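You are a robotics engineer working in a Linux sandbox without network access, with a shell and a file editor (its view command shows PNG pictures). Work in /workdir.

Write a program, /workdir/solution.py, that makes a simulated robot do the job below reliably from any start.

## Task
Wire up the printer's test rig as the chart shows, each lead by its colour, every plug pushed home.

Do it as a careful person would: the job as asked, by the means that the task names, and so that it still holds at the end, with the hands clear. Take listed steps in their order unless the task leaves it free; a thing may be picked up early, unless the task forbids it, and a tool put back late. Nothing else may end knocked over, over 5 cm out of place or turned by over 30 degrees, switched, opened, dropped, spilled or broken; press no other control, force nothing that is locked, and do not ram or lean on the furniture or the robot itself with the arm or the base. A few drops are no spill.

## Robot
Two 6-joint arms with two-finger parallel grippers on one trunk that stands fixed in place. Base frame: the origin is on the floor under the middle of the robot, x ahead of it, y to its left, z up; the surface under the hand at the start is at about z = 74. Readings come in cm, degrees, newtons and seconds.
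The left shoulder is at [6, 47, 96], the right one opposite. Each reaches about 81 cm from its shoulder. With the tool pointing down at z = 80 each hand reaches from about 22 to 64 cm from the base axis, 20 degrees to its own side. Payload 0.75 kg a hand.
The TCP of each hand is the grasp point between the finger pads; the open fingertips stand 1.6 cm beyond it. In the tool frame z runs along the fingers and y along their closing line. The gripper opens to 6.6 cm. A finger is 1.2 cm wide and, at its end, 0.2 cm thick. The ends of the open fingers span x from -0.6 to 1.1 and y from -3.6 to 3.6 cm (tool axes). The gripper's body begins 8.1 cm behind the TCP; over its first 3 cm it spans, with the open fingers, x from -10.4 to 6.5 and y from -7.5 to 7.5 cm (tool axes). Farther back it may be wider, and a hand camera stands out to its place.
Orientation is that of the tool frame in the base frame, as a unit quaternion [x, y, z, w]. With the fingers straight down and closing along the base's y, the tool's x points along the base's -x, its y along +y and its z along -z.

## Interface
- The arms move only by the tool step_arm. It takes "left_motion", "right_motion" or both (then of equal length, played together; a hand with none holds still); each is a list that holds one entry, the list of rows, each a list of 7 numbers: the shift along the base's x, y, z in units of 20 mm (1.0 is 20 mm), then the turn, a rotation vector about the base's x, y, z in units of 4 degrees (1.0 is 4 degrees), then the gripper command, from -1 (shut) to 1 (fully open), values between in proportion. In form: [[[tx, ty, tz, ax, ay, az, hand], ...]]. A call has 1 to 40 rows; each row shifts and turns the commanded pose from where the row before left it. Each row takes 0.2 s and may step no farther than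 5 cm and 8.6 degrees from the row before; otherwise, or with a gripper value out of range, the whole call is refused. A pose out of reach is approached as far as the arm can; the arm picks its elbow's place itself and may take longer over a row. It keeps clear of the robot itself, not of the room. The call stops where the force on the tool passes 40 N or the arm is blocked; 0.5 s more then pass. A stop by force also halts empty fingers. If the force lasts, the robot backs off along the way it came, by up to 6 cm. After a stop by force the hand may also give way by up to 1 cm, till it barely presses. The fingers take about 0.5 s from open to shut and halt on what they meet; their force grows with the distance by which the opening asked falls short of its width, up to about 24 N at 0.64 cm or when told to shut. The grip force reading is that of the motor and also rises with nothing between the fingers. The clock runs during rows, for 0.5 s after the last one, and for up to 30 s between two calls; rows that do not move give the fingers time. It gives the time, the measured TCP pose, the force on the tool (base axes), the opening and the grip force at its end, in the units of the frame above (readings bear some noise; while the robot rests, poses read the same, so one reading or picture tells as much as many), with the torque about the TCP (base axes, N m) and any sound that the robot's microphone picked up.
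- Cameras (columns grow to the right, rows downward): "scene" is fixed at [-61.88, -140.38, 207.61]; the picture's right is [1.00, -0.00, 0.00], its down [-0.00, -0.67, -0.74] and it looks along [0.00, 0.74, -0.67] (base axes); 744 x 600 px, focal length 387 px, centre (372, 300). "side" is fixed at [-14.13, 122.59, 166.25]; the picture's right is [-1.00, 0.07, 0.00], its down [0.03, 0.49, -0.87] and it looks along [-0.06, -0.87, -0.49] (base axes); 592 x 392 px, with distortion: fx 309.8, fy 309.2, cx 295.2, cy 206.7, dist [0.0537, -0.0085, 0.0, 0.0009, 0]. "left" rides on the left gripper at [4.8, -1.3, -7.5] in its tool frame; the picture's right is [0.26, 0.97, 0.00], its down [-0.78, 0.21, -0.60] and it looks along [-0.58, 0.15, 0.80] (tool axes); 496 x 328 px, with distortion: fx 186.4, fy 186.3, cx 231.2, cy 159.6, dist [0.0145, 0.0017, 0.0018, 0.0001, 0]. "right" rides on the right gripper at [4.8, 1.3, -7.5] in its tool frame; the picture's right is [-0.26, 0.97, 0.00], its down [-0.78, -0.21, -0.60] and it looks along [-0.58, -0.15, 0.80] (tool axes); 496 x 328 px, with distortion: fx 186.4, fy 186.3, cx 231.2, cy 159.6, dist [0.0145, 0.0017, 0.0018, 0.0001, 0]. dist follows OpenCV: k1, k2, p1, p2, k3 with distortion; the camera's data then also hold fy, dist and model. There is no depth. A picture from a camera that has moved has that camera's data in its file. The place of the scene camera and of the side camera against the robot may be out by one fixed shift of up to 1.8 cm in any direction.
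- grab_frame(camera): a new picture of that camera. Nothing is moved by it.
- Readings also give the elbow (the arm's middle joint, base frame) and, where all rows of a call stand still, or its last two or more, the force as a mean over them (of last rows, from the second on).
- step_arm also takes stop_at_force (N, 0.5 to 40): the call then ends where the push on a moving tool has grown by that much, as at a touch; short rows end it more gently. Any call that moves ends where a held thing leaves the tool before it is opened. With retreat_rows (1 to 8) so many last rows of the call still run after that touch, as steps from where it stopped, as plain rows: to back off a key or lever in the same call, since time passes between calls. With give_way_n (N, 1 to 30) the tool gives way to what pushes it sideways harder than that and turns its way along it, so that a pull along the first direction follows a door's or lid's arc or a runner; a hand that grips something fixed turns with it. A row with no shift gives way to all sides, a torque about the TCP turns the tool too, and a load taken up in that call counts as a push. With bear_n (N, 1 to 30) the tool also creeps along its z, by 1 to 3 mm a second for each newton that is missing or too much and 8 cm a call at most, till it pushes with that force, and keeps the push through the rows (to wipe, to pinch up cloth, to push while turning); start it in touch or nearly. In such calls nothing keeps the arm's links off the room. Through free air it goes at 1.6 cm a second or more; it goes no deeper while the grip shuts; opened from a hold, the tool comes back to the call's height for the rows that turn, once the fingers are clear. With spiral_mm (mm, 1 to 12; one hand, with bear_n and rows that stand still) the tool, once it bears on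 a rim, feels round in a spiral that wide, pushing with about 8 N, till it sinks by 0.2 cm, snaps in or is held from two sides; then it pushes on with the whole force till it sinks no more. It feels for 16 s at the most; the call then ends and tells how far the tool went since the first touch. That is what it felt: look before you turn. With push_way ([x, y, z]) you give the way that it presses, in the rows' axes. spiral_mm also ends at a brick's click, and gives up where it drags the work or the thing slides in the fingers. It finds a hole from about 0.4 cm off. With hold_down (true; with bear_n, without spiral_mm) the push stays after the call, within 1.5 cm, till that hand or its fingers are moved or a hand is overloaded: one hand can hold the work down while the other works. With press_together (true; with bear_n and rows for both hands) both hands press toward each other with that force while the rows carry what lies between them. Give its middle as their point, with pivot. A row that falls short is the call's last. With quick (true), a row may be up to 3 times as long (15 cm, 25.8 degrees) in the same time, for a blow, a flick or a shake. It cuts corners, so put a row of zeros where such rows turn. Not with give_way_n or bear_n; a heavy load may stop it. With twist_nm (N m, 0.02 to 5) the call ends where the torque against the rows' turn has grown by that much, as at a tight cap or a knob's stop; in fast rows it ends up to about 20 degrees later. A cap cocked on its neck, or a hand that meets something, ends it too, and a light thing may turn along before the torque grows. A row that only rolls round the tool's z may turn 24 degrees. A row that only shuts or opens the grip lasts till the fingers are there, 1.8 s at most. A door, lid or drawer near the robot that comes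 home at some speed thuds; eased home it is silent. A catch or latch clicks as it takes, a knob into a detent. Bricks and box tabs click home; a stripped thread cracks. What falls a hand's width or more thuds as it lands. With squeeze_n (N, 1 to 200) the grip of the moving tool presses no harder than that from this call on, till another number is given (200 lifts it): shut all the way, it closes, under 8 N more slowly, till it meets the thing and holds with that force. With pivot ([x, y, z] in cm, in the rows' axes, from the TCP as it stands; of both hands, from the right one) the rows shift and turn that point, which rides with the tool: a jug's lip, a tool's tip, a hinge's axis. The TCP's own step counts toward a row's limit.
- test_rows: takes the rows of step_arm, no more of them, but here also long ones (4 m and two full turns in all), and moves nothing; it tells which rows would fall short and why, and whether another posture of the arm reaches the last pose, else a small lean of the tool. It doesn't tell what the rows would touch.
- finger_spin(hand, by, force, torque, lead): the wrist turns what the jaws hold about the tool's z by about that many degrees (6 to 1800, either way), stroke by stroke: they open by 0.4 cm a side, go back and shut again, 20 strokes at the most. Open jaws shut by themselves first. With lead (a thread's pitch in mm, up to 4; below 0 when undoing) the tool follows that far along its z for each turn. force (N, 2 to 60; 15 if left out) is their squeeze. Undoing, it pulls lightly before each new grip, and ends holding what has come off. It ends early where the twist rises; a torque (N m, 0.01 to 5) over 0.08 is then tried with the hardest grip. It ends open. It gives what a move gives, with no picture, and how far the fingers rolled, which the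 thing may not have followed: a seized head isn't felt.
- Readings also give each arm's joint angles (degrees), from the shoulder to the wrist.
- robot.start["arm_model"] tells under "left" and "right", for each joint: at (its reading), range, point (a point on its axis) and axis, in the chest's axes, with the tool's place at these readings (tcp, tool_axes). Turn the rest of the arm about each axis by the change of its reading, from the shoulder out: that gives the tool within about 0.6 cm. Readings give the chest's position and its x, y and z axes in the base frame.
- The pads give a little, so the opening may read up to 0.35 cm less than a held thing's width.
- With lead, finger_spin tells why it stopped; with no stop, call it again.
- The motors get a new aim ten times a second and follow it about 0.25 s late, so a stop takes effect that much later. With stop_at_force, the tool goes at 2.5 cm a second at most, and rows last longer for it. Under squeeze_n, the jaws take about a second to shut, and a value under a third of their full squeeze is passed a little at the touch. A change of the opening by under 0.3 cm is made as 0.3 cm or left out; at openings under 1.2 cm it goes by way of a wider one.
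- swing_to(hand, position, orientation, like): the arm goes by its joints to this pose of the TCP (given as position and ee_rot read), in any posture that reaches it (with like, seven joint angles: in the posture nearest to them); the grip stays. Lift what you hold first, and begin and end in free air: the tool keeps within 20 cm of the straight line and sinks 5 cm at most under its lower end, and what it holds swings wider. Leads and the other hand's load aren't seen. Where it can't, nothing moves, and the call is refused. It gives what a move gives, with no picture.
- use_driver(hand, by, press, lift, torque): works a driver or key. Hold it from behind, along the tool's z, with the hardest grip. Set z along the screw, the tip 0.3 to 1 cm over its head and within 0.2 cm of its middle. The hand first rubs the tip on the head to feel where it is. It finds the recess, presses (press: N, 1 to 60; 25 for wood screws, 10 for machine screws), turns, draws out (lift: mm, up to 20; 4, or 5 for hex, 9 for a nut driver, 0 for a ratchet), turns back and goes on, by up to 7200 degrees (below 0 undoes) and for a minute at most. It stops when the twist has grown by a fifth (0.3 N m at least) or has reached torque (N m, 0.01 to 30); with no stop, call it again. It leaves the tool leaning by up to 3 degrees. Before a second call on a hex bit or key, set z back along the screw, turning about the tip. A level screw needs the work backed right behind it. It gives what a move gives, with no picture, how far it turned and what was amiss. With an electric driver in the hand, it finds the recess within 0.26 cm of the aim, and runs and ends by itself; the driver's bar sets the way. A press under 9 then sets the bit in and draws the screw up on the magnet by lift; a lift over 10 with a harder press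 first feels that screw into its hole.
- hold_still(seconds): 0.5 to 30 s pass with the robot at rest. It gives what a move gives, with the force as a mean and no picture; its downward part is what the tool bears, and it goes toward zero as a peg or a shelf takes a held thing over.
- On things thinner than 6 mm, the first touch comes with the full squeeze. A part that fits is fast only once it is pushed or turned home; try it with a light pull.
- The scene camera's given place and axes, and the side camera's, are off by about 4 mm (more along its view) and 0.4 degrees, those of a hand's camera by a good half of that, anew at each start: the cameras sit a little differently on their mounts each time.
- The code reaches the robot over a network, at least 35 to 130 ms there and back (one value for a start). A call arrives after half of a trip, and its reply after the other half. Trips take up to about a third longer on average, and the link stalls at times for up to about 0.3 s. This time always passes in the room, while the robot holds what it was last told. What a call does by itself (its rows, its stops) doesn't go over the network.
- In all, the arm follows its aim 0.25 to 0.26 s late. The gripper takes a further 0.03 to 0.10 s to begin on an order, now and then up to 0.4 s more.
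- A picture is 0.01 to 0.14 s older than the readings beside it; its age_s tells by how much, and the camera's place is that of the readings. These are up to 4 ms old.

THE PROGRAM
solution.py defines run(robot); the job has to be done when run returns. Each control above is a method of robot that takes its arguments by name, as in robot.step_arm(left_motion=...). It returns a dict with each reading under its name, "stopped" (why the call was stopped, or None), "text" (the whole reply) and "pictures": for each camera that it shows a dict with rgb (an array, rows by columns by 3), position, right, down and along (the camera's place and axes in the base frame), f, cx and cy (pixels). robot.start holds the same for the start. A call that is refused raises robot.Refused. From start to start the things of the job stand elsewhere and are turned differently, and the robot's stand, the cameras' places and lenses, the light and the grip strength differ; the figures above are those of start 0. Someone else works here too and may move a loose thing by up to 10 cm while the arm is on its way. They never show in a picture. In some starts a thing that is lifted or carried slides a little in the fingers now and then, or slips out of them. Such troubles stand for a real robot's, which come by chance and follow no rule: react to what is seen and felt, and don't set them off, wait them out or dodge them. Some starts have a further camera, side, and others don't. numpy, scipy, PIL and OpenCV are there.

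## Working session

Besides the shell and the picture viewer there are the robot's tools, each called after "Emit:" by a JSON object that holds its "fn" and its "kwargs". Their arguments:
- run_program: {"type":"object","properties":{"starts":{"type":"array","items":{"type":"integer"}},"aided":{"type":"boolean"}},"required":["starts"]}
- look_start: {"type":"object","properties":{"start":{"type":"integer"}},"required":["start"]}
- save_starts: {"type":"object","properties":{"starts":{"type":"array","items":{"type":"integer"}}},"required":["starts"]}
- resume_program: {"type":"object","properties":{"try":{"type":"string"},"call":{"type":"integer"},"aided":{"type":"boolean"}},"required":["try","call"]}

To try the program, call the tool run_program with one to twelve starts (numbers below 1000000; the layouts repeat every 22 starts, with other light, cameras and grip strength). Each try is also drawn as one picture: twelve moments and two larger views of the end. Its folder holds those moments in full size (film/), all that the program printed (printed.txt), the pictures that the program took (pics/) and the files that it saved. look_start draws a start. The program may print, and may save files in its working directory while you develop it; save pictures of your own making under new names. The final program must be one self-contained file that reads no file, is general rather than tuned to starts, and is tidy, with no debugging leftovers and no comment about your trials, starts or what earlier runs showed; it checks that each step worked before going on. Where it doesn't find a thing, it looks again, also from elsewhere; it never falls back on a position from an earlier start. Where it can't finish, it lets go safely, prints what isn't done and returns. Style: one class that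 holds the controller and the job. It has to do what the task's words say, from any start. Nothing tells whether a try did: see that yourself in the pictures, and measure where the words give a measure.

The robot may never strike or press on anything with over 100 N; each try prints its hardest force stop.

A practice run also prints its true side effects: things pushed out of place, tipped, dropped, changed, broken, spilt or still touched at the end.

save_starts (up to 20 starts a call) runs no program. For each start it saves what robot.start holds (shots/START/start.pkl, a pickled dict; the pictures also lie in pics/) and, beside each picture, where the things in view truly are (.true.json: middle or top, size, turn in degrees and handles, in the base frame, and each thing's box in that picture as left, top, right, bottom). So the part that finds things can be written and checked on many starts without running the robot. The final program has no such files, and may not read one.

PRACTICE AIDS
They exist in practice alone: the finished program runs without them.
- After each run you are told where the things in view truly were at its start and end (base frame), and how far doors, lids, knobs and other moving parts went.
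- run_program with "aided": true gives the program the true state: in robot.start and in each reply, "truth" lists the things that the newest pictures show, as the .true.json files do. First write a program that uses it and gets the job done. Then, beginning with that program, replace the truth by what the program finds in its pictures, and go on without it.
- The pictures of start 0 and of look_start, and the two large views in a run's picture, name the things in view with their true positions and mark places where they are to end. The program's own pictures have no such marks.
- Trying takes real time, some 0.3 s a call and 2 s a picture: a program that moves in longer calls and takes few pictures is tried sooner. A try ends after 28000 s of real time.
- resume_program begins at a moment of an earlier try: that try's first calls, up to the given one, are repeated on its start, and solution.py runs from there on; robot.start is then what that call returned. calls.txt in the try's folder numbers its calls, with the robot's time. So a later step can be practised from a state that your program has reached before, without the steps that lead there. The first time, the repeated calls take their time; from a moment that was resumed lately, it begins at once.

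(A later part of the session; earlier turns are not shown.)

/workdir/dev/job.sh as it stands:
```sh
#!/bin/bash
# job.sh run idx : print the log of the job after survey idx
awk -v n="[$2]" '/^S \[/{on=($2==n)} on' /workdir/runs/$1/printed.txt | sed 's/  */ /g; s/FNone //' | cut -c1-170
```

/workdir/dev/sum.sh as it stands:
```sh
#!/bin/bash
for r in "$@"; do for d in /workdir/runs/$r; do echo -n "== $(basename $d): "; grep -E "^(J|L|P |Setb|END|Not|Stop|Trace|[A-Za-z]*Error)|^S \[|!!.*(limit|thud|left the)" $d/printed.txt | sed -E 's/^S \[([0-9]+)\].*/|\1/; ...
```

Emit:
{"fn": "run_program", "kwargs": {"starts": [91,93,94,96,104,105,106,107,108,109,88,101]}}

```text
start 91: the program ran to its end; ended at 724 s after 529 calls; force stops 0; side effects: none; picture: runs/025_start91/film.png
truly, at the start (base frame, cm): black lead middle [38.3, 22.8, 74.3]; black plug middle [50.2, 24.1, 74.6], turned -95.0 degrees; black plug middle [49.7, 19.2, 74.6], turned -95.0 degrees; blue lead middle [30.9, 30.8, 74.3]; blue plug middle [42.6, 32.7, 74.6], turned -93.0 degrees; blue plug middle [42.3, 27.7, 74.6], turned -93.0 degrees; green lead middle [28.8, 3.5, 74.3]; green plug middle [40.3, 6.5, 74.6], turned -88.0 degrees; green plug middle [40.5, 1.5, 74.6], turned -88.0 degrees; red lead middle [31.2, -23.8, 74.3]; red plug middle [40.9, -16.6, 74.6], turned -66.0 degrees; red plug middle [43.0, -21.2, 74.6], turned -66.0 degrees; yellow lead middle [35.6, 6.0, 74.5]; yellow plug middle [45.0, 13.3, 74.6], turned -65.0 degrees; yellow plug middle [47.1, 8.8, 74.6], turned -65.0 degrees; thumb nut middle [41.5, 52.0, 74.5], turned -90.0 degrees
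truly, at the end (base frame, cm): black lead middle [41.9, 24.0, 75.8]; black plug middle [52.2, 35.0, 77.4], turned -89.0 degrees; black plug middle [52.3, 15.5, 77.4], turned -90.0 degrees; blue lead middle [41.2, 19.7, 75.8]; blue plug middle [52.2, 25.0, 77.4], turned -90.0 degrees; blue plug middle [52.2, 12.1, 77.4], turned -90.0 degrees; green lead middle [43.9, -5.5, 76.3]; green plug middle [52.2, 5.3, 77.4], turned -90.0 degrees; green plug middle [52.2, -9.0, 77.4], turned -90.0 degrees; red lead middle [42.1, -9.2, 75.8]; red plug middle [52.4, 1.9, 77.4], turned -88.0 degrees; red plug middle [52.4, -16.0, 77.4], turned -90.0 degrees; yellow lead middle [43.2, -10.1, 76.7]; yellow plug middle [52.4, -1.5, 77.4], turned -89.0 degrees; yellow plug middle [52.5, -23.0, 77.4], turned -90.0 degrees; star nut middle [45.5, -41.5, 74.6], turned -70.0 degrees

start 93: the program ran to its end; ended at 688 s after 517 calls; force stops 0; side effects: none; picture: runs/025_start93/film.png
truly, at the start (base frame, cm): black lead middle [35.3, 9.2, 74.3]; black plug middle [44.2, 17.1, 74.6], turned -61.0 degrees; black plug middle [46.7, 12.7, 74.6], turned -61.0 degrees; blue lead middle [36.0, 36.4, 74.3]; blue plug middle [46.9, 31.6, 74.6], turned -125.0 degrees; blue plug middle [44.0, 27.6, 74.6], turned -126.0 degrees; green lead middle [32.8, -7.8, 74.3]; green plug middle [44.4, -5.1, 74.6], turned -89.0 degrees; green plug middle [44.5, -10.1, 74.6], turned -89.0 degrees; red lead middle [35.8, -20.4, 74.3]; red plug middle [47.7, -22.2, 74.6], turned -111.0 degrees; red plug middle [46.0, -26.9, 74.6], turned -111.0 degrees; yellow lead middle [34.4, 0.2, 74.3]; yellow plug middle [45.2, 5.5, 74.6], turned -76.0 degrees; yellow plug middle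 [46.4, 0.6, 74.6], turned -76.0 degrees; star nut middle [45.5, -46.5, 74.6], turned -70.0 degrees
truly, at the end (base frame, cm): black lead middle [41.8, 19.2, 75.8]; black plug middle [52.3, 30.0, 77.4], turned -89.0 degrees; black plug middle [52.3, 10.5, 77.4], turned -90.0 degrees; blue lead middle [41.3, 15.0, 75.8]; blue plug middle [52.3, 20.0, 77.4], turned -90.0 degrees; blue plug middle [52.2, 7.1, 77.4], turned -90.0 degrees; green lead middle [41.2, -6.8, 75.6]; green plug middle [52.3, 0.3, 77.4], turned -90.0 degrees; green plug middle [52.2, -14.0, 77.4], turned -90.0 degrees; red lead middle [41.8, -13.5, 75.7]; red plug middle [52.5, -3.1, 77.4], turned -90.0 degrees; red plug middle [52.5, -21.0, 77.4], turned -90.0 degrees; yellow lead middle [42.2, -16.3, 75.9]; yellow plug middle [52.5, -6.5, 77.4], turned -90.0 degrees; yellow plug middle [52.5, -28.0, 77.4], turned -90.0 degrees; thumb nut middle [41.5, 47.0, 74.5], turned -90.0 degrees

start 94: the program ran to its end; ended at 622 s after 473 calls; force stops 0; side effects: none; picture: runs/025_start94/film.png
truly, at the start (base frame, cm): black lead middle [28.9, 19.3, 74.4]; black plug middle [40.1, 14.5, 74.6], turned -126.0 degrees; black plug middle [36.6, 10.4, 74.6], turned -124.0 degrees; blue lead middle [25.9, 32.4, 74.3]; blue plug middle [36.8, 27.7, 74.6], turned -126.0 degrees; blue plug middle [33.9, 23.6, 74.6], turned -126.0 degrees; green lead middle [38.8, -3.0, 74.3]; green plug middle [49.1, 2.9, 74.6], turned -72.0 degrees; green plug middle [50.7, -1.9, 74.6], turned -72.0 degrees; red lead middle [30.7, -14.0, 74.3]; red plug middle [41.5, -19.5, 74.6], turned -129.0 degrees; red plug middle [38.4, -23.3, 74.6], turned -129.0 degrees; yellow lead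 middle [33.1, 11.3, 74.3]; yellow plug middle [44.6, 8.5, 74.6], turned -120.0 degrees; yellow plug middle [42.7, 3.8, 74.6], turned -117.0 degrees; star nut middle [45.5, -46.5, 74.6], turned -70.0 degrees
truly, at the end (base frame, cm): black lead middle [41.7, 20.2, 75.7]; black plug middle [52.3, 30.0, 77.4], turned -90.0 degrees; black plug middle [52.3, 10.5, 77.4], turned -90.0 degrees; blue lead middle [41.0, 13.5, 75.8]; blue plug middle [52.2, 20.0, 77.4], turned -90.0 degrees; blue plug middle [52.2, 7.2, 77.4], turned -90.0 degrees; green lead middle [41.1, -6.9, 75.8]; green plug middle [52.3, 0.3, 77.4], turned -90.0 degrees; green plug middle [52.3, -14.0, 77.4], turned -90.0 degrees; red lead middle [41.5, -12.0, 76.0]; red plug middle [52.5, -3.1, 77.4], turned -90.0 degrees; red plug middle [52.5, -21.0, 77.4], turned -90.0 degrees; yellow lead middle [42.1, -17.2, 75.8]; yellow plug middle [52.5, -6.5, 77.4], turned -90.0 degrees; yellow plug middle [52.5, -28.0, 77.4], turned -90.0 degrees; thumb nut middle [41.5, 47.0, 74.5], turned -90.0 degrees

start 96: the program ran to its end; ended at 784 s after 569 calls; force stops 2, the hardest at 40 N; side effects: none; picture: runs/025_start96/film.png
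truly, at the start (base frame, cm): black lead middle [27.0, 7.8, 74.3]; black plug middle [38.0, 12.3, 74.6], turned -80.0 degrees; black plug middle [38.9, 7.4, 74.6], turned -80.0 degrees; blue lead middle [34.0, 30.9, 74.3]; blue plug middle [45.6, 28.3, 74.6], turned -114.0 degrees; blue plug middle [43.6, 23.8, 74.6], turned -115.0 degrees; green lead middle [34.3, -6.1, 74.4]; green plug middle [46.0, -4.9, 74.6], turned -98.0 degrees; green plug middle [45.8, -9.9, 74.6], turned -95.0 degrees; red lead middle [36.3, -25.0, 74.3]; red plug middle [46.8, -19.2, 74.6], turned -73.0 degrees; red plug middle [48.3, -24.0, 74.6], turned -73.0 degrees; yellow lead middle [39.1, -2.3, 74.3]; yellow plug middle [46.9, 7.0, 74.6], turned -52.0 degrees; yellow plug middle [49.9, 3.0, 74.6], turned -52.0 degrees
truly, at the end (base frame, cm): black lead middle [41.8, 19.3, 75.9]; black plug middle [52.3, 30.0, 77.4], turned -90.0 degrees; black plug middle [52.3, 10.5, 77.4], turned -90.0 degrees; blue lead middle [41.6, 16.1, 75.7]; blue plug middle [52.3, 20.0, 77.4], turned -90.0 degrees; blue plug middle [52.3, 7.1, 77.4], turned -90.0 degrees; green lead middle [41.2, -7.1, 75.7]; green plug middle [52.2, 0.3, 77.4], turned -90.0 degrees; green plug middle [52.2, -14.0, 77.4], turned -90.0 degrees; red lead middle [41.5, -12.0, 75.8]; red plug middle [52.4, -3.1, 77.4], turned -90.0 degrees; red plug middle [52.4, -21.0, 77.4], turned -90.0 degrees; yellow lead middle [42.0, -17.3, 75.8]; yellow plug middle [52.4, -6.5, 77.4], turned -90.0 degrees; yellow plug middle [52.5, -28.0, 77.4], turned -90.0 degrees; thumb nut middle [41.5, 47.0, 74.5], turned -90.0 degrees

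start 104: the program ran to its end; ended at 745 s after 561 calls; force stops 0; side effects: none; picture: runs/025_start104/film.png
truly, at the start (base frame, cm): black lead middle [29.5, 4.9, 74.4]; black plug middle [41.4, 6.4, 74.6], turned -93.0 degrees; black plug middle [40.8, 1.6, 74.6], turned -96.0 degrees; blue lead middle [39.4, 24.6, 74.3]; blue plug middle [50.8, 27.8, 74.6], turned -86.0 degrees; blue plug middle [51.1, 22.8, 74.6], turned -87.0 degrees; green lead middle [31.3, -13.2, 74.3]; green plug middle [40.3, -5.4, 74.6], turned -61.0 degrees; green plug middle [42.7, -9.8, 74.6], turned -61.0 degrees; red lead middle [29.4, -21.6, 74.3]; red plug middle [40.1, -16.1, 74.6], turned -75.0 degrees; red plug middle [41.4, -20.9, 74.6], turned -75.0 degrees; yellow lead middle [36.4, 1.8, 74.3]; yellow plug middle [48.5, 1.2, 74.6], turned -105.0 degrees; yellow plug middle [47.0, -3.6, 74.6], turned -103.0 degrees
truly, at the end (base frame, cm): black lead middle [41.7, 20.3, 75.9]; black plug middle [52.3, 30.0, 77.4], turned -89.0 degrees; black plug middle [52.3, 10.5, 77.4], turned -90.0 degrees; blue lead middle [41.0, 13.7, 75.7]; blue plug middle [52.3, 20.0, 77.4], turned -90.0 degrees; blue plug middle [52.3, 7.1, 77.4], turned -90.0 degrees; green lead middle [41.2, -6.9, 75.7]; green plug middle [52.2, 0.3, 77.4], turned -89.0 degrees; green plug middle [52.2, -14.0, 77.4], turned -90.0 degrees; red lead middle [41.6, -12.5, 75.9]; red plug middle [52.4, -3.1, 77.4], turned -89.0 degrees; red plug middle [52.5, -21.0, 77.4], turned -90.0 degrees; yellow lead middle [42.3, -15.9, 76.0]; yellow plug middle [52.4, -6.5, 77.4], turned -90.0 degrees; yellow plug middle [52.3, -27.9, 77.4], turned -93.0 degrees; thumb nut middle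 [41.5, 47.0, 74.5], turned -90.0 degrees

start 105: the program ran to its end; ended at 708 s after 526 calls; force stops 0; side effects: none; picture: runs/025_start105/film.png
truly, at the start (base frame, cm): black lead middle [32.8, 8.2, 74.3]; black plug middle [42.0, 15.8, 74.6], turned -63.0 degrees; black plug middle [44.3, 11.4, 74.6], turned -63.0 degrees; blue lead middle [39.0, 19.9, 74.3]; blue plug middle [50.6, 20.1, 74.6], turned -94.0 degrees; blue plug middle [50.2, 15.1, 74.6], turned -94.0 degrees; green lead middle [31.2, -7.2, 74.3]; green plug middle [43.1, -6.4, 74.6], turned -98.0 degrees; green plug middle [42.4, -11.3, 74.6], turned -98.0 degrees; red lead middle [37.7, -21.3, 74.3]; red plug middle [49.7, -22.9, 74.6], turned -109.0 degrees; red plug middle [48.0, -27.6, 74.6], turned -110.0 degrees; yellow lead middle [37.2, 0.9, 74.3]; yellow plug middle [47.8, 6.7, 74.6], turned -73.0 degrees; yellow plug middle [49.2, 1.9, 74.6], turned -73.0 degrees
truly, at the end (base frame, cm): black lead middle [41.8, 19.3, 76.0]; black plug middle [52.3, 30.0, 77.4], turned -89.0 degrees; black plug middle [52.3, 10.5, 77.4], turned -90.0 degrees; blue lead middle [41.4, 15.0, 75.8]; blue plug middle [52.3, 20.0, 77.4], turned -90.0 degrees; blue plug middle [52.3, 7.1, 77.4], turned -90.0 degrees; green lead middle [41.2, -6.9, 75.7]; green plug middle [52.2, 0.3, 77.4], turned -89.0 degrees; green plug middle [52.2, -14.0, 77.4], turned -90.0 degrees; red lead middle [41.8, -13.5, 75.7]; red plug middle [52.4, -3.1, 77.4], turned -90.0 degrees; red plug middle [52.5, -21.0, 77.4], turned -90.0 degrees; yellow lead middle [42.1, -16.3, 75.9]; yellow plug middle [52.4, -6.5, 77.4], turned -90.0 degrees; yellow plug middle [52.4, -28.0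, 77.4], turned -90.0 degrees; thumb nut middle [41.5, 47.0, 74.5], turned -90.0 degrees

start 106: the program ran to its end; ended at 1006 s after 717 calls; force stops 0; side effects: none; picture: runs/025_start106/film.png
truly, at the start (base frame, cm): black lead middle [40.3, 4.4, 74.3]; black plug middle [48.8, 12.7, 74.6], turned -58.0 degrees; black plug middle [51.5, 8.5, 74.6], turned -58.0 degrees; blue lead middle [38.7, 22.5, 74.3]; blue plug middle [49.4, 27.8, 74.6], turned -75.0 degrees; blue plug middle [50.6, 23.0, 74.6], turned -76.0 degrees; green lead middle [38.1, -16.1, 74.3]; green plug middle [49.0, -11.5, 74.6], turned -79.0 degrees; green plug middle [50.0, -16.4, 74.6], turned -79.0 degrees; red lead middle [39.1, -28.6, 74.3]; red plug middle [50.3, -24.2, 74.6], turned -80.0 degrees; red plug middle [51.1, -29.1, 74.6], turned -81.0 degrees; yellow lead middle [35.5, -0.8, 74.4]; yellow plug middle [45.5, 6.0, 74.6], turned -68.0 degrees; yellow plug middle [47.4, 1.3, 74.6], turned -67.0 degrees; thumb nut middle [41.5, 47.0, 74.5], turned -90.0 degrees
truly, at the end (base frame, cm): black lead middle [41.9, 19.0, 75.7]; black plug middle [52.2, 30.0, 77.4], turned -89.0 degrees; black plug middle [52.3, 10.5, 77.4], turned -90.0 degrees; blue lead middle [41.3, 14.9, 75.8]; blue plug middle [52.2, 20.0, 77.4], turned -90.0 degrees; blue plug middle [52.2, 7.1, 77.4], turned -90.0 degrees; green lead middle [41.8, -9.1, 75.9]; green plug middle [52.2, 0.3, 77.4], turned -90.0 degrees; green plug middle [52.3, -14.0, 77.4], turned -90.0 degrees; red lead middle [41.5, -11.9, 75.8]; red plug middle [52.5, -3.1, 77.4], turned -90.0 degrees; red plug middle [52.5, -21.0, 77.4], turned -90.0 degrees; yellow lead middle [42.4,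 -15.5, 76.1]; yellow plug middle [52.4, -6.5, 77.4], turned -90.0 degrees; yellow plug middle [52.5, -28.0, 77.4], turned -90.0 degrees; thumb nut middle [41.5, 47.0, 74.5], turned -90.0 degrees

start 107: the program ran to its end; ended at 638 s after 476 calls; force stops 0; side effects: none; picture: runs/025_start107/film.png
truly, at the start (base frame, cm): black lead middle [26.8, 8.6, 74.4]; black plug middle [38.6, 6.9, 74.6], turned -110.0 degrees; black plug middle [36.9, 2.3, 74.6], turned -111.0 degrees; blue lead middle [40.0, 30.5, 74.3]; blue plug middle [50.8, 25.5, 74.6], turned -127.0 degrees; blue plug middle [47.8, 21.5, 74.6], turned -127.0 degrees; green lead middle [33.9, -9.9, 75.6]; green plug middle [44.9, -5.9, 74.8], turned -159.0 degrees; green plug middle [45.4, -9.2, 74.8], turned -90.0 degrees; red lead middle [32.7, -13.9, 74.4]; red plug middle [44.2, -17.6, 74.6], turned -119.0 degrees; red plug middle [41.9, -21.7, 74.6], turned -118.0 degrees; yellow lead middle [34.5, 8.1, 74.3]; yellow plug middle [46.3, 5.6, 74.6], turned -114.0 degrees; yellow plug middle [44.3, 1.0, 74.6], turned -114.0 degrees; thumb nut middle [41.5, 47.0, 74.5], turned -90.0 degrees
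truly, at the end (base frame, cm): black lead middle [41.8, 19.1, 76.0]; black plug middle [52.3, 30.0, 77.4], turned -89.0 degrees; black plug middle [52.3, 10.5, 77.4], turned -90.0 degrees; blue lead middle [41.3, 14.9, 75.8]; blue plug middle [52.3, 20.0, 77.4], turned -90.0 degrees; blue plug middle [52.3, 7.1, 77.4], turned -90.0 degrees; green lead middle [41.1, -7.1, 75.7]; green plug middle [52.2, 0.3, 77.4], turned -89.0 degrees; green plug middle [52.3, -14.0, 77.4], turned -90.0 degrees; red lead middle [41.5, -12.1, 75.7]; red plug middle [52.4, -3.1, 77.4], turned -90.0 degrees; red plug middle [52.5, -21.0, 77.4], turned -90.0 degrees; yellow lead middle [42.0, -17.2, 76.0]; yellow plug middle [52.5, -6.5, 77.4], turned -90.0 degrees; yellow plug middle [52.5, -28.0, 77.4], turned -90.0 degrees; thumb nut middle [41.5, 47.0, 74.5], turned -90.0 degrees

start 108: the program ran to its end; ended at 703 s after 548 calls; force stops 0; side effects: none; picture: runs/025_start108/film.png
truly, at the start (base frame, cm): black lead middle [34.2, 13.1, 74.3]; black plug middle [45.6, 16.4, 74.6], turned -86.0 degrees; black plug middle [46.0, 11.5, 74.6], turned -86.0 degrees; blue lead middle [26.8, 29.9, 74.3]; blue plug middle [38.6, 28.6, 74.6], turned -108.0 degrees; blue plug middle [37.0, 23.8, 74.6], turned -108.0 degrees; green lead middle [39.3, -14.3, 74.3]; green plug middle [49.3, -13.9, 74.6], turned -75.0 degrees; green plug middle [50.6, -18.7, 74.6], turned -75.0 degrees; red lead middle [29.9, -24.1, 74.3]; red plug middle [39.7, -17.0, 74.6], turned -66.0 degrees; red plug middle [41.7, -21.5, 74.6], turned -66.0 degrees; yellow lead middle [33.0, -1.5, 74.3]; yellow plug middle [42.8, 5.4, 74.6], turned -67.0 degrees; yellow plug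 middle [44.8, 0.9, 74.6], turned -67.0 degrees; thumb nut middle [41.5, 47.0, 74.5], turned -90.0 degrees
truly, at the end (base frame, cm): black lead middle [41.7, 20.3, 75.7]; black plug middle [52.3, 30.0, 77.4], turned -90.0 degrees; black plug middle [52.3, 10.5, 77.4], turned -90.0 degrees; blue lead middle [41.0, 13.7, 75.7]; blue plug middle [52.3, 20.0, 77.4], turned -90.0 degrees; blue plug middle [52.3, 7.1, 77.4], turned -90.0 degrees; green lead middle [41.9, -4.7, 76.0]; green plug middle [52.2, 0.3, 77.4], turned -89.0 degrees; green plug middle [52.2, -14.0, 77.4], turned -90.0 degrees; red lead middle [41.5, -11.9, 75.7]; red plug middle [52.5, -3.1, 77.4], turned -90.0 degrees; red plug middle [52.4, -21.0, 77.4], turned -90.0 degrees; yellow lead middle [42.0, -17.3, 75.9]; yellow plug middle [52.5, -6.5, 77.4], turned -90.0 degrees; yellow plug middle [52.4, -28.0, 77.4], turned -90.0 degrees; thumb nut middle [41.5, 47.0, 74.5], turned -90.0 degrees

start 109: the program ran to its end; ended at 662 s after 519 calls; force stops 0; side effects: none; picture: runs/025_start109/film.png
truly, at the start (base frame, cm): black lead middle [32.2, 8.3, 74.3]; black plug middle [42.3, 14.7, 74.6], turned -70.0 degrees; black plug middle [44.0, 10.0, 74.6], turned -70.0 degrees; blue lead middle [35.6, 30.5, 74.3]; blue plug middle [47.3, 27.9, 74.6], turned -115.0 degrees; blue plug middle [45.2, 23.4, 74.6], turned -115.0 degrees; green lead middle [36.1, -11.1, 74.3]; green plug middle [47.8, -13.3, 74.6], turned -113.0 degrees; green plug middle [45.8, -17.9, 74.6], turned -113.0 degrees; red lead middle [38.4, -27.3, 74.3]; red plug middle [49.8, -23.5, 74.6], turned -84.0 degrees; red plug middle [50.4, -28.4, 74.6], turned -84.0 degrees;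 yellow lead middle [32.6, -0.1, 74.3]; yellow plug middle [44.4, 2.1, 74.6], turned -91.0 degrees; yellow plug middle [44.3, -2.9, 74.6], turned -91.0 degrees; thumb nut middle [41.5, 47.0, 74.5], turned -90.0 degrees
truly, at the end (base frame, cm): black lead middle [41.8, 19.2, 75.8]; black plug middle [52.3, 30.0, 77.4], turned -90.0 degrees; black plug middle [52.3, 10.5, 77.4], turned -90.0 degrees; blue lead middle [41.3, 15.0, 75.9]; blue plug middle [52.3, 20.0, 77.4], turned -90.0 degrees; blue plug middle [52.3, 7.1, 77.4], turned -90.0 degrees; green lead middle [41.7, -8.5, 75.8]; red lead middle [41.5, -11.8, 75.9]; red plug middle [52.4, -3.1, 77.4], turned -90.0 degrees; red plug middle [52.4, -21.0, 77.4], turned -90.0 degrees; yellow lead middle [42.6, -15.2, 76.3]; yellow plug middle [52.4, -6.5, 77.4], turned -90.0 degrees; yellow plug middle [52.5, -28.0, 77.4], turned -90.0 degrees; thumb nut middle [41.5, 47.0, 74.5], turned -90.0 degrees; carriage wheel middle [33.0, 50.0, 74.5], turned -90.0 degrees; star nut middle [45.5, -46.5, 74.6], turned -70.0 degrees

start 88: the program ran to its end; ended at 842 s after 644 calls; force stops 0; side effects: none; picture: runs/025_start88/film.png
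truly, at the start (base frame, cm): black lead middle [37.4, 6.6, 74.3]; black plug middle [46.2, 14.7, 74.6], turned -59.0 degrees; black plug middle [48.7, 10.4, 74.6], turned -59.0 degrees; blue lead middle [38.7, 31.0, 74.3]; blue plug middle [49.7, 35.7, 74.6], turned -79.0 degrees; blue plug middle [50.6, 30.8, 74.6], turned -79.0 degrees; green lead middle [31.6, -5.3, 74.4]; green plug middle [42.9, -8.9, 74.6], turned -121.0 degrees; green plug middle [40.3, -13.4, 74.6], turned -121.0 degrees; red lead middle [36.8, -30.5, 74.3]; red plug middle [48.1, -26.2, 74.6], turned -81.0 degrees; red plug middle [48.8, -31.1, 74.6], turned -81.0 degrees; yellow lead middle [34.6, -7.1, 74.4]; yellow plug middle [43.2, 1.2, 74.6], turned -60.0 degrees; yellow plug middle [46.0, -3.0, 74.6], turned -58.0 degrees
truly, at the end (base frame, cm): black lead middle [41.6, 20.7, 75.7]; black plug middle [52.2, 30.0, 77.4], turned -87.0 degrees; black plug middle [52.3, 10.5, 77.4], turned -91.0 degrees; blue lead middle [41.0, 13.7, 75.8]; blue plug middle [52.2, 20.0, 77.4], turned -90.0 degrees; blue plug middle [52.2, 7.1, 77.4], turned -90.0 degrees; green lead middle [41.2, -7.2, 75.7]; green plug middle [52.3, 0.3, 77.4], turned -90.0 degrees; green plug middle [52.3, -14.0, 77.4], turned -90.0 degrees; red lead middle [41.5, -12.1, 75.8]; red plug middle [52.5, -3.1, 77.4], turned -90.0 degrees; red plug middle [52.5, -21.0, 77.4], turned -90.0 degrees; yellow lead middle [42.1, -17.2, 75.8]; yellow plug middle [52.5, -6.5, 77.4], turned -90.0 degrees; yellow plug middle [52.5, -28.0, 77.4], turned -90.0 degrees; carriage wheel middle [33.0, 50.0, 74.5], turned -90.0 degrees

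start 101: the program ran to its end; ended at 922 s after 681 calls; force stops 0; side effects: none; picture: runs/025_start101/film.png
truly, at the start (base frame, cm): black lead middle [27.1, 7.8, 74.4]; black plug middle [38.0, 13.4, 74.6], turned -74.0 degrees; black plug middle [38.7, 8.3, 74.6], turned -72.0 degrees; blue lead middle [36.5, 32.6, 74.3]; blue plug middle [48.4, 33.1, 74.6], turned -100.0 degrees; blue plug middle [47.6, 28.1, 74.6], turned -100.0 degrees; green lead middle [32.3, 0.0, 74.5]; green plug middle [43.2, -5.3, 74.6], turned -129.0 degrees; green plug middle [39.8, -9.1, 74.6], turned -126.0 degrees; red lead middle [34.7, -22.6, 74.3]; red plug middle [46.5, -25.0, 74.6], turned -114.0 degrees; red plug middle [44.5, -29.6, 74.6], turned -114.0 degrees; yellow lead middle [35.9, 0.2, 74.4]; yellow plug middle [46.2, 6.4, 74.6], turned -72.0 degrees; yellow plug middle [47.9, 1.8, 74.6], turned -70.0 degrees; thumb nut middle [41.5, 47.0, 74.5], turned -90.0 degrees
truly, at the end (base frame, cm): black lead middle [41.8, 19.3, 75.9]; black plug middle [52.3, 30.0, 77.4], turned -90.0 degrees; black plug middle [52.3, 10.5, 77.4], turned -90.0 degrees; blue lead middle [41.3, 15.0, 75.9]; blue plug middle [52.3, 20.0, 77.4], turned -90.0 degrees; blue plug middle [52.2, 7.1, 77.4], turned -90.0 degrees; green lead middle [41.2, -7.2, 75.6]; green plug middle [52.2, 0.3, 77.4], turned -90.0 degrees; green plug middle [52.3, -14.0, 77.4], turned -90.0 degrees; red lead middle [41.5, -12.0, 75.8]; red plug middle [52.5, -3.1, 77.4], turned -90.0 degrees; red plug middle [52.5, -21.0, 77.4], turned -90.0 degrees; yellow lead middle [42.0, -17.2, 75.9]; yellow plug middle [52.4, -6.5, 77.4], turned -90.0 degrees; yellow plug middle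 [52.5, -28.0, 77.4], turned -90.0 degrees; thumb nut middle [41.5, 47.0, 74.5], turned -90.0 degrees
```

```bash
cd /workdir; dev/sum.sh '025*'; grep -h "fit yellow" runs/025_start104/printed.txt | tail -3;  grep -h "fit green" runs/025_start109/printed.txt | tail -2
```

```text
== 025_start101: |15 X yel/gre27 yel/gre32 bla/gre16 gre/yel12 gre/yel31 gre/bla27 HOIST green r (-27,0,115) lane (-10,-11,-1) |28 X bla/yel19 |34 gre(-10,-13,0)>EMOTOR r25 IN17 |44 gre(-9,-4,40)>E r40 skew-0.3 miss9 miss9 miss9 miss9 miss9 IN13 |64 red(-7,-27,-24)>HEAT r25 IN13 |74 red(-9,-30,-64)>HEATER r25 IN13 |84 blu(-6,26,-10)>X aside l20 lay(-6,22,-18) |92 bla(-17,11,60)>24VSUPPLY l25 w1.08 ROLL |100 bla(-14,6,18)>POWER l25 IN13 |110 bla(-18,19,81)>24VSUPPLY l25 IN13 |120 yel(-6,-0,15)>FAN r25 len9 h0.46 w0.21 drag(-10,1,19) |128 yel(-9,-0,13)>FAN r25 IN13 |138 yel(-11,-2,69)>FANPORT r20 IN17 |148 blu(-6,22,-20)>X l20 IN13 |158 blu(-4,31,48)>XMOTOR l25 len9 w0.24 drag(-6,32,46) ✗ a lead is caught. |166 blu(-5,31,51)>XMOTOR l3 skew0.3 lay(-11,31,46) |174 blu(-10,32,62)>XMOTOR l25 IN13 |184 bla(-1,28,3)>24VSUPPLY l20 IN17(silent) |202 END seated 10 failures {'X MOTOR': 1} t 921.9 
== 025_start104: |15 X bla/yel21 |21 gre(-11,-12,29)>EMOTOR r25 IN13 |31 gre(-12,-6,48)>E r25 lay(-14,9,46) |39 gre(-14,8,71)>E r40 IN13 |49 blu(-2,21,5)>X l25 IN13 |59 blu(-3,25,33)>XMOTOR l25 h0.09 IN13 |69 bla(-12,4,-3)>24VSUPPLY l25 IN13 |81 bla(-13,0,-60)>POWER l25 h0.09 IN13 |91 yel(-7,-5,-13)>FAN r25 IN13 |101 red(-12,-23,14)>HEATER aside r20 h0.09 lay(-11,-32,-11) |109 yel(-9,-12,63)>FANPORT r25 IN17 |119 red(-11,-17,-1)>HEAT r25 IN13 UNSEATED {'FAN PORT'} |129 red(-10,-26,-72)>HEATER aside r25 len4 h0.49 w0.29 drag(-14,-29,-46) ✗ a lead is caught. |137 yel(-1,-9,-1)>FANPORT r25 h0.33 IN17(silent) |145 red(-11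,-27,-50)>HEATER r15 len6 h0.35 w0.31 drag(-6,-24,-25) |153 red(-10,-27,-62)>HEATER r35 h0.21 IN13 |163 END seated 10 failures {'HEATER': 1} t 745.2 
== 025_start105: |15 X |21 gre(-11,-13,-9)>EMOTOR r25 IN13 |33 yel(-4,-0,15)>FAN aside r25 lay(-8,-20,-37) |41 gre(-8,-6,32)>E r30 miss9 IN13 |57 red(-4,-25,-19)>HEAT r25 IN13 |67 red(-6,-29,-48)>HEATER r25 IN17 |77 yel(-6,4,32)>FANPORT r30 IN13 |87 yel(-8,-18,-29)>FAN r15 IN17 |97 bla(-9,9,27)>POWER l25 IN13 |107 bla(-11,14,27)>24VSUPPLY l25 len2 h0.20 w0.2 drag(-11,11,13) |115 bla(-10,14,34)>24VSUPPLY l25 len2 h0.17 w0.15 drag(-8,15,26) |123 bla(-8,16,37)>24VSUPPLY l25 IN13 |133 blu(-4,13,6)>X l25 IN13 |143 blu(-2,18,8)>XMOTOR l15 IN13 |153 END seated 10 failures {} t 707.8 
== 025_start106: |15 X yel/bla19 |21 red(-3,-26,9)>HEAT r25 IN17 |31 red(-4,-28,-48)>HEATER r25 IN13 |41 yel(-6,-1,23)>FAN r25 IN13 |51 yel(-12,0,75)>FANPORT r25 h0.09 IN13 UNSEATED {'FAN PORT'} |61 yel(-2,-9,-1)>FANPORT r25 h0.29 IN17(silent) |69 gre(-4,-14,9)>E r35 ✗ green plug does not sit right in the fingers. lay(-6,-2,34) |78 gre(-2,-19,11)>EMOTOR r25 IN13 |88 gre(-6,-1,66)>E r40 ✗ green plug does not sit right in the fingers. lay(-8,5,46) |97 gre(-8,2,84)>E r35 h0.09 ✗ green plug does not sit right in the fingers. lay(-14,8,46) |106 blu(-4,26,12)>XMOTOR aside l25 lay(-6,32,27) |114 bla(-5,10,32)>24VSUPPLY l25 IN13 |124 bla(-4,0,-47)>POWER l25 IN13 |134 gre(-5,4,50)>E r40 skew0.3 ✗ green plug does not sit right in the fingers. lay(-17,6,46) |143 blu(-3,21,10)>X l25 IN13 |153 blu(-6,31,52)>XMOTOR l-10 lay(-11,33,46) |161 blu(-11,34,72)>XMOTOR l35 IN13 |171 blu(-1,5,0)>X aside l25 lay(-6,13,25) |179 blu(-5,12,11)>X l40 ✗ blue plug does not sit right in the fingers. lay(-8,-1,-27) |188 blu(-8,0,-67)>X l40 IN9 |198 gre(-9,5,62)>E r35 IN13 |208 END seated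 10 failures {'E': 4, 'X': 1} t 1005.9 
== 025_start107: |15 X bla/yel20 |21 gre(-8,-11,8)>EMOTOR r25 w1.08 ROLL |29 gre(-8,-15,-10)>EMOTOR r25 IN13 |39 gre(-4,-5,15)>E r40 IN13 |49 red(-9,-20,-42)>HEAT r25 IN13 |59 red(-11,-23,-53)>HEATER r25 IN13 |69 bla(-15,5,-20)>24VSUPPLY l25 IN13 |79 bla(-18,3,-80)>POWER l20 IN13 |89 yel(-9,-0,-53)>FAN l25 lay(-11,-11,-46) |97 yel(-11,-11,-49)>FAN r25 IN13 |107 yel(-12,-2,73)>FANPORT r25 IN13 |117 blu(-6,20,-37)>X l15 IN13 |127 blu(-2,23,13)>XMOTOR l35 IN13 |137 END seated 10 failures {} t 638.1 
== 025_start108: |15 X red/gre20 |21 red(-14,-19,25)>HEAT r20 IN13 |33 gre(-3,-21,12)>EMOTOR aside r25 lay(-6,-33,-24) |41 red(-10,-24,-50)>HEATER r25 IN17 |51 yel(-9,-1,23)>FAN r25 IN13 |61 yel(-11,-2,61)>FANPORT r25 IN17 |71 gre(-2,-17,37)>E r25 lay(-6,3,46) |79 bla(-8,9,4)>POWER l25 IN13 |93 bla(-6,16,20)>24VSUPPLY l25 IN17 |103 blu(-16,22,-19)>X l15 len2 h0.17 w0.2 drag(-17,19,-21) |111 gre(-7,2,79)>E r40 IN13 |123 gre(-9,-24,-31)>EMOTOR r25 IN17 |133 blu(-17,19,-22)>X l3 len3 h0.40 w0.27 drag(-17,13,-29) |141 blu(-15,27,-2)>XMOTOR l20 IN13 |151 blu(-15,8,-65)>X l25 IN13 |161 END seated 10 failures {} t 702.7 
== 025_start109: |15 X |21 red(-4,-26,6)>HEAT r20 IN13 |31 yel(-9,-5,-1)>FAN aside r20 lay(-17,-21,-46) |39 red(-4,-28,-49)>HEATER r25 IN13 |49 yel(-9,-0,15)>FANPORT r25 IN13 |59 yel(-18,-21,-48)>FAN r20 IN17 |69 gre(-5,-16,-29)>E r30 IN13 |79 gre(-2,-23,-26)>EMOTOR r25 len5 h1.96 w0.2 drag(-6,-20,-20) |87 gre(-4,-22,-24)>EMOTOR r25 len3 h0.78 w0.26 drag(-6,-16,-6) |95 gre(-3,-19,-12)>EMOTOR r25 IN17 |105 blu(-6,26,-24)>XMOTOR aside l20 lay(-6,32,-3) |113 bla(-11,12,20)>24VSUPPLY l25 IN13 |123 bla(-9,9,-50)>POWER l25 IN13 |133 blu(-8,22,-24)>X l20 IN13 |143 blu(-5,32,54)>XMOTOR l15 IN13 |153 END seated 10 failures {} t 662.2 
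== 025_start88: |15 X yel/gre8 gre/yel15 gre/yel28 gre/yel34 HOIST green r (-28,-2,-143) lane (-8,-13,26) |28 X |34 gre(-6,-16,24)>EMOTOR r25 IN13 |44 yel(-10,-2,6)>FANPORT aside r25 w1.11 ROLL |52 yel(-10,-5,1)>FAN aside r25 w1.08 ROLL |60 gre(-8,-8,33)>E r25 len5 h2.10 w0.27 drag(-6,-11,17) |68 gre(-6,-10,17)>E r40 IN13 |78 red(-6,-28,7)>HEAT r25 IN13 |88 yel(-11,-8,-8)>FAN aside r25 len3 h1.56 w0.3 drag(-10,-12,-15) |96 red(-2,-31,-52)>HEATER r35 skew0.3 w1.65 IN13 |106 yel(-9,-12,-16)>FAN r25 IN17 |116 yel(-8,-8,47)>FANPORT r25 len3 h0.38 w0.18 drag(-6,-11,26) |124 yel(-7,-11,37)>FANPORT r25 IN17 |134 bla(-5,8,31)>POWER l25 IN13 |146 blu(-3,29,10)>X aside l25 lay(-6,21,-14) |154 bla(-5,14,15)>24VSUPPLY l25 IN13 |164 blu(-6,21,-19)>X l20 IN13 |174 blu(-4,31,58)>XMOTOR l25 len11 w0.18 drag(-6,33,46) |182 blu(-7,30,58)>XMOTOR l25 len8 h0.11 w0.21 drag(-6,24,32) |190 blu(-7,24,39)>XMOTOR l35 IN13 |200 END seated 10 failures {} t 841.5 
== 025_start91: |15 X yel/gre10 yel/gre32 yel/gre35 |21 gre(-13,-5,2)>EMOTOR r25 IN13 |31 gre(-12,0,46)>E l25 IN17 |41 red(-13,-24,22)>HEAT r20 lay(-17,-3,46) |49 red(-17,-3,50)>HEAT l25 IN17 |59 red(-10,-27,-59)>HEATER r25 IN13 |69 yel(-6,1,36)>FAN l-10 lay(-11,1,37) |77 yel(-11,2,51)>FAN r25 len3 h0.16 w0.23 drag(-8,1,31) |85 yel(-8,1,34)>FAN r30 IN17 |95 yel(-9,2,72)>FANPORT r40 IN17 |105 bla(-4,12,-5)>POWER l25 IN13 |115 blu(-11,26,-3)>XMOTOR aside l15 lay(-11,30,9) |123 bla(-3,17,3)>24VSUPPLY l20 IN17 |133 blu(-11,21,-4)>X l15 IN13 |143 blu(-10,30,58)>XMOTOR l20 IN13 |153 END seated 10 failures {} t 724.4 
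== 025_start93: |15 X |21 gre(-9,-12,-0)>EMOTOR r25 IN13 |31 yel(-7,-2,13)>FAN aside r25 lay(-6,-19,-29) |39 gre(-7,-6,31)>E r35 IN13 |49 red(-6,-24,-21)>HEAT r25 IN13 |59 red(-7,-28,-53)>HEATER r25 IN13 |69 yel(-8,3,39)>FANPORT r30 IN13 |79 yel(-7,-19,-29)>FAN r25 IN13 |89 bla(-7,10,27)>POWER l25 IN13 |99 blu(-9,26,-35)>X aside l15 lay(-17,14,-46) |107 blu(-6,30,-7)>XMOTOR aside l20 lay(-6,33,2) |115 bla(-8,16,35)>24VSUPPLY l25 IN13 |125 blu(-15,16,-53)>X l15 len6 h0.29 w0.28 drag(-12,17,-33) |133 blu(-12,17,-33)>X l20 IN13 |143 blu(-6,32,53)>XMOTOR l20 IN13 |153 END seated 10 failures {} t 688.2 
== 025_start94: |15 X bla/yel18 |21 gre(-3,-4,17)>EMOTOR r30 IN13 |31 gre(-4,1,29)>E r40 IN13 |41 red(-12,-21,-39)>HEAT r25 IN13 |51 red(-15,-25,-67)>HEATER r25 IN13 |61 bla(-13,13,-36)>24VSUPPLY l20 IN13 |71 bla(-16,9,-69)>POWER l20 IN13 |81 yel(-11,2,-28)>FAN l25 lay(-17,-7,-46) |89 yel(-17,-7,-50)>FAN r25 h0.06 IN17 |99 yel(-11,-11,55)>FANPORT r25 LEFT ✗ a move was stopped |107 yel(-11,-11,60)>FANPORT r15 IN13 |117 blu(-16,20,-26)>X l20 IN13 |127 blu(-13,26,49)>XMOTOR l25 IN13 |137 END seated 10 failures {'FAN PORT': 1} t 622.3 
== 025_start96: |15 X gre/yel15 gre/yel30 |21 gre(-8,-12,-5)>EMOTOR r25 IN13 |31 yel(-4,1,37)>FAN aside r30 lay(-11,1,44) |39 gre(-6,-6,22)>E r40 IN13 |49 red(-7,-21,14)>HEAT r25 IN13 |59 red(-5,-25,-41)>HEATER r25 IN17 |69 blu(-10,22,-24)>X l15 IN17 |79 blu(-7,26,48)>XMOTOR l25 IN13 |89 bla(-15,10,10)>24VSUPPLY l25 IN13 |99 bla(-12,4,-51)>POWER l20 len2 h0.18 w0.07 |107 bla(-12,4,-51)>POWER l20 len2 h0.18 w0.12 drag(-12,7,-35) |115 bla(-12,5,-55)>POWER l25 IN13 |125 yel(-10,-0,37)>FAN r25 len3 h0.30 w0.22 drag(-14,-2,33) |133 yel(-14,-3,26)>FAN r25 STOP40 miss25 miss9 IN25 |149 yel(-16,-1,62)>FANPORT r25 STOP40 IN17(silent) |159 END seated 10 failures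 {} t 783.5 
       fit yellow 0.94 65 tw [-0.03 -0.    0.03 -0.05  0.19 -0.07] at [-1.25 -8.53  3.43] ypr [-0.1  2.   1. ]
       fit yellow 1.00 62 tw [-0.09  0.1  -0.    0.98  0.76 -3.07] at [ -1.34 -29.9    3.4 ] ypr [-3.1  0.8  1. ]
       fit yellow 1.00 60 tw [-0.   -0.02 -0.    0.55  1.03 -0.03] at [-1.25 -8.52  3.4 ] ypr [-0.   1.   0.6]
       fit green 1.00 61 tw [-0.03 -0.03 -0.    0.59  1.12 -0.08] at [ -1.28 -16.03   3.4 ] ypr [-0.1  1.1  0.6]
       fit green 0.96 55 tw [-0.01 -0.1   0.    0.12  0.43  1.56] at [-1.26 -1.8   3.4 ] ypr [1.6 0.4 0.1]
```

View /workdir/runs/025_start109/film.png

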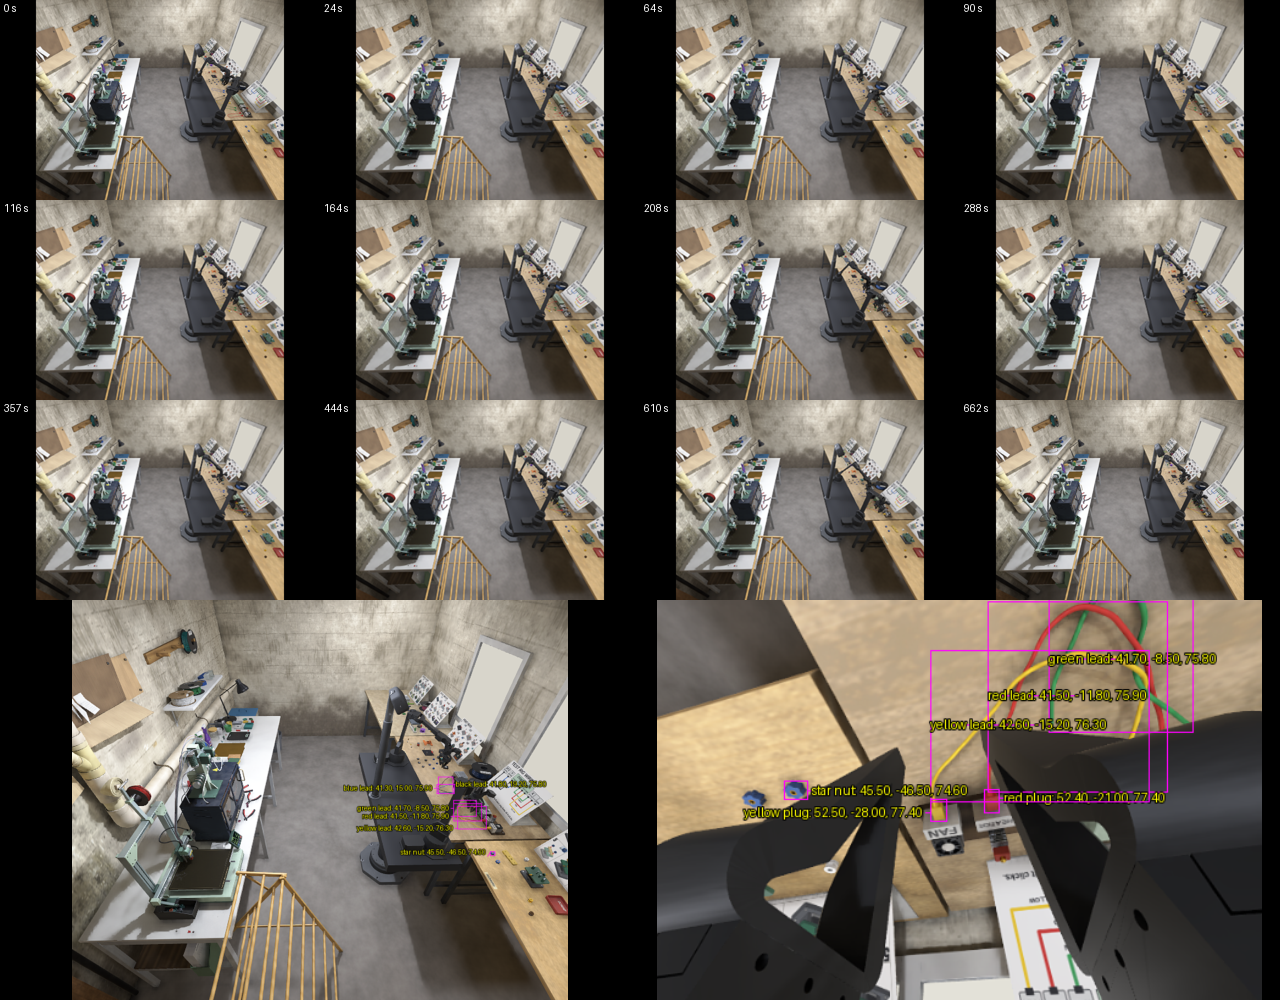

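```bash
cd /workdir; dev/job.sh 025_start101 184 | grep -v "^ *\[" | tail -32; echo ======; dev/job.sh 025_start104 137 | grep -v "^ *\["
```

```text
 fit red 0.98 52 tw [ 0.01 -0.03 0. 0.01 -0.2 -0.68] at [-1.24 -5.13 3.4 ] ypr [-0.7 -0.2 0. ]
 fit green 1.00 51 tw [-0.06 -0.03 -0. -0. -0.34 0.97] at [-1.31 -1.73 3.4 ] ypr [ 1. -0.3 -0. ]
 fit blue 1.00 62 tw [ 0.01 0.04 -0. -0.46 0.89 -0.15] at [-1.24 5.14 3.4 ] ypr [-0.2 0.9 -0.5]
 fit black 0.82 47 tw [ 0.03 0. -0.01 0.04 0.03 0.14] at [-1.22 8.5 3.39] ypr [0.1 0. 0. ]
 fit blue 1.00 59 tw [ 0.02 0.05 -0. -0.27 0.75 -0.02] at [-1.23 18.05 3.4 ] ypr [-0. 0.7 -0.3]
 fit black 0.81 51 tw [-0.25 -0.13 -0. -0.52 0.11 3.27] at [-1.5 27.87 3.4 ] ypr [ 3.3 0.1 -0.5]
J bla(-1,28,3)>24VSUPPLY
 fit black 0.84 53 tw [-0.04 -0.01 -0. 1.27 -2.47 -0.12] at [-1.53 27.85 3.39] ypr [ 3.1 -2.4 0.6]
 fit black 0.86 54 tw [-0.04 -0.01 0. 1.27 -2.66 -0.13] at [-1.53 27.85 3.4 ] ypr [ 3.1 -2.6 0.6]
P l20
 pick_up err [-0.06 -0.19 0.05] [-0.3 -0.2 -0.3] f [0.4, -1.8, 4.1] g 3.18 
 fit black 0.76 52 tw [ 0.02 0.01 -0.03 0.39 -1.44 -0.16] at [-1.52 27.87 3.36] ypr [ 2.9 -3.9 0.9]
 settle err [ 0.06 0.11 -0.01] [0.2 0.2 0.3] f [1.0, -0.5, 3.3] g 2.79 
 settle err [-0.09 -0.06 0.07] [-0.2 -0.1 -0.5] f [0.2, -1.2, 3.6] g 2.79 
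 gap 0.0 1.5
 slide F1 err [-0.24 -0.03 -0.02] [0.2 0.8 0.3] f [-16.2, 4.6, 6.6] g 1.5 tip [ 0.71 -0.05 0.03]
 slide F5 err [-0.19 0.01 0.03] [0.2 0.5 0.2] f [-12.0, 1.5, 7.4] g 1.5 tip [ 0.8 -0.02 0.03]
 slide F9 err [-0.03 0.02 -0.01] [0.3 0.2 0.1] f [-16.3, 0.3, 8.0] g 1.5 tip [0.96 0.01 0.01]
 slide F13 err [-0.02 0. 0.01] [0.1 0.2 0.1] f [-15.5, -2.1, 4.3] g 1.5 tip [0.97 0.01 0.01]
 slide F17 err [-0. 0.02 0.06] [0.2 0.4 0.1] f [-16.9, -3.5, 4.4] g 1.47 tip [0.99 0.05 0.01]
 slide F21 err [-0. 0.02 0.03] [0.1 0.2 0.1] f [-18.5, -5.4, 5.8] g 1.47 tip [ 0.99 0.07 -0.03]
 slide F25 err [-0. -0.01 0.06] [0.1 0.2 0.4] f [-24.1, -5.1, 4.4] g 1.47 tip [ 0.99 0.09 -0.03]
 slide F0 err [-0.03 -0.04 0.04] [-0.1 0.2 0. ] f [0.9, -2.6, -0.4] g 1.47 tip [0.95 0.05 0. ]
 slide F-2 err [ 0.3 -0.04 0.02] [-0. -0. 0.3] f [11.2, -4.1, -6.2] g 1.47 tip [0.95 0.02 0.02]
 slide F-4 err [ 0.2 -0. 0.04] [-0.1 -0.1 -0.1] f [4.3, -1.5, 1.6] g 1.47 tip [0.85 0.01 0.02]
 slide F-6 err [ 0.07 -0.03 0.04] [0. 0.2 0. ] f [3.5, -0.2, 5.4] g 1.47 tip [ 0.61 -0.02 0. ]
 slide F17 err [0.09 0.08 0.03] [0.2 0.2 0.3] f [-18.5, -2.8, 4.6] g 1.47 tip [ 0.99 0.08 -0.03]
 slide F0 err [-0.02 -0.03 0.01] [-0. 0.2 0.1] f [-1.1, -1.8, 2.5] g 1.47 tip [ 0.97 0.06 -0.03]
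P IN17(silent)
 gap 2.4 2.37
 let_go F0.0 err [0.41 0.2 0.11] [-0.1 -0.1 0.5] f [-1.4, 0.2, -5.6] g 2.37 
 let_go F0.0 err [ 0.26 0.38 -0.02] [-0.1 -0.1 0.8] f [7.4, -1.9, -4.0] g 6.6 
======
S [137] call 448 t 576 yel(-1,-9,-1)100 red(-11,-27,-49)81
J yel(-1,-9,-1)>FANPORT
 fit yellow 1.00 61 tw [ 0.05 0.01 -0. 0.96 1.58 1.04] at [-1.23 -8.53 3.4 ] ypr [-0.1 1.8 1. ]
P r25 h0.33
 pick_up err [ 0.23 -0.12 0.05] [ 0.2 -0.1 -0.2] f [0.9, 1.6, 2.3] g 3.21 
 fit yellow 0.94 65 tw [-0.03 -0. 0.03 -0.05 0.19 -0.07] at [-1.25 -8.53 3.43] ypr [-0.1 2. 1. ]
 settle err [ 0.14 -0.25 -0.12] [-0.2 -0. -0.6] f [-0.6, -1.1, 2.7] g 2.8 
 settle err [-0.19 0.02 -0.17] [-0.3 0.5 -0.3] f [4.3, 2.9, -1.4] g 2.8 
 settle err [-0.16 0.21 0.48] [ 0.4 -0.5 0.6] f [1.0, 1.0, 2.9] g 2.8 
 settle err [0.11 0.02 0.18] [ 0.3 0.1 -0.1] f [-9.9, -10.4, 2.0] g 2.8 
 gap 0.0 1.48
 slide F1 err [-0.03 0. 0.03] [-0. 0.5 -0. ] f [6.0, 9.1, -1.0] g 1.48 tip [ 1.26 -0.03 -0.05]
 slide F5 err [-0.03 -0.02 -0.01] [ 0.2 -0. -0. ] f [2.8, 11.6, -2.8] g 1.48 tip [ 1.27 -0.05 -0.06]
 slide F9 err [-0.03 0. 0.02] [-0.2 0.2 -0.1] f [-20.4, -8.7, -1.4] g 1.48 tip [ 1.27 -0.05 -0.05]
 slide F13 err [-0.01 -0.01 -0.02] [-0. 0.1 -0.1] f [-7.3, 11.1, 0.9] g 1.48 tip [ 1.28 -0.06 -0.08]
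 slide F17 err [-0. 0.01 0.05] [ 0.2 0.1 -0.5] f [-14.6, 7.6, 4.0] g 1.48 tip [ 1.29 -0.07 -0.09]
 slide F21 err [-0. 0.01 0.07] [ 0.2 0.1 -0.2] f [-25.9, -6.4, 2.3] g 1.48 tip [ 1.3 -0.06 -0.07]
 slide F25 err [-0. -0.01 0.07] [ 0.3 0.1 -0.1] f [-25.3, -5.8, 0.9] g 1.48 tip [ 1.3 -0.06 -0.06]
 slide F0 err [-0.02 0.05 0.02] [ 0.1 -0.1 -0.3] f [-0.6, 1.1, 3.0] g 1.48 tip [ 1.28 -0.02 -0.04]
 slide F-2 err [ 0.24 -0.02 -0. ] [ 0.3 -0.5 0.2] f [15.8, 12.9, -4.7] g 1.48 tip [ 1.24 -0.02 -0.02]
 slide F-4 err [ 0.2 -0.02 0.04] [ 0.4 -0.5 0.2] f [1.8, -5.1, 0.7] g 1.48 tip [ 1.15 -0.02 -0.01]
 slide F-6 err [ 0.14 -0. 0.02] [ 0.4 -0.5 -0.1] f [2.6, -6.6, 1.4] g 1.48 tip [ 1.01 -0.02 -0.01]
 slide F17 err [-0.03 -0.07 -0.01] [ 0.4 -0.3 -0.1] f [-24.1, -3.1, 2.1] g 1.48 tip [ 1.28 -0.08 -0.06]
 slide F0 err [-0.02 0.03 0.01] [ 0.2 -0.4 0.1] f [1.9, 3.1, 1.6] g 1.48 tip [ 1.27 -0.04 -0.03]
P IN17(silent)
 gap 2.4 2.39
 let_go F0.0 err [-0.16 -0.32 -0.4 ] [-0.4 0.3 -0.3] f [6.6, 7.9, -5.3] g 2.39 
 let_go F0.0 err [ 0.35 -0.56 -0.22] [-0.1 0.3 -0.5] f [1.0, 0.3, -4.0] g 6.59 
```

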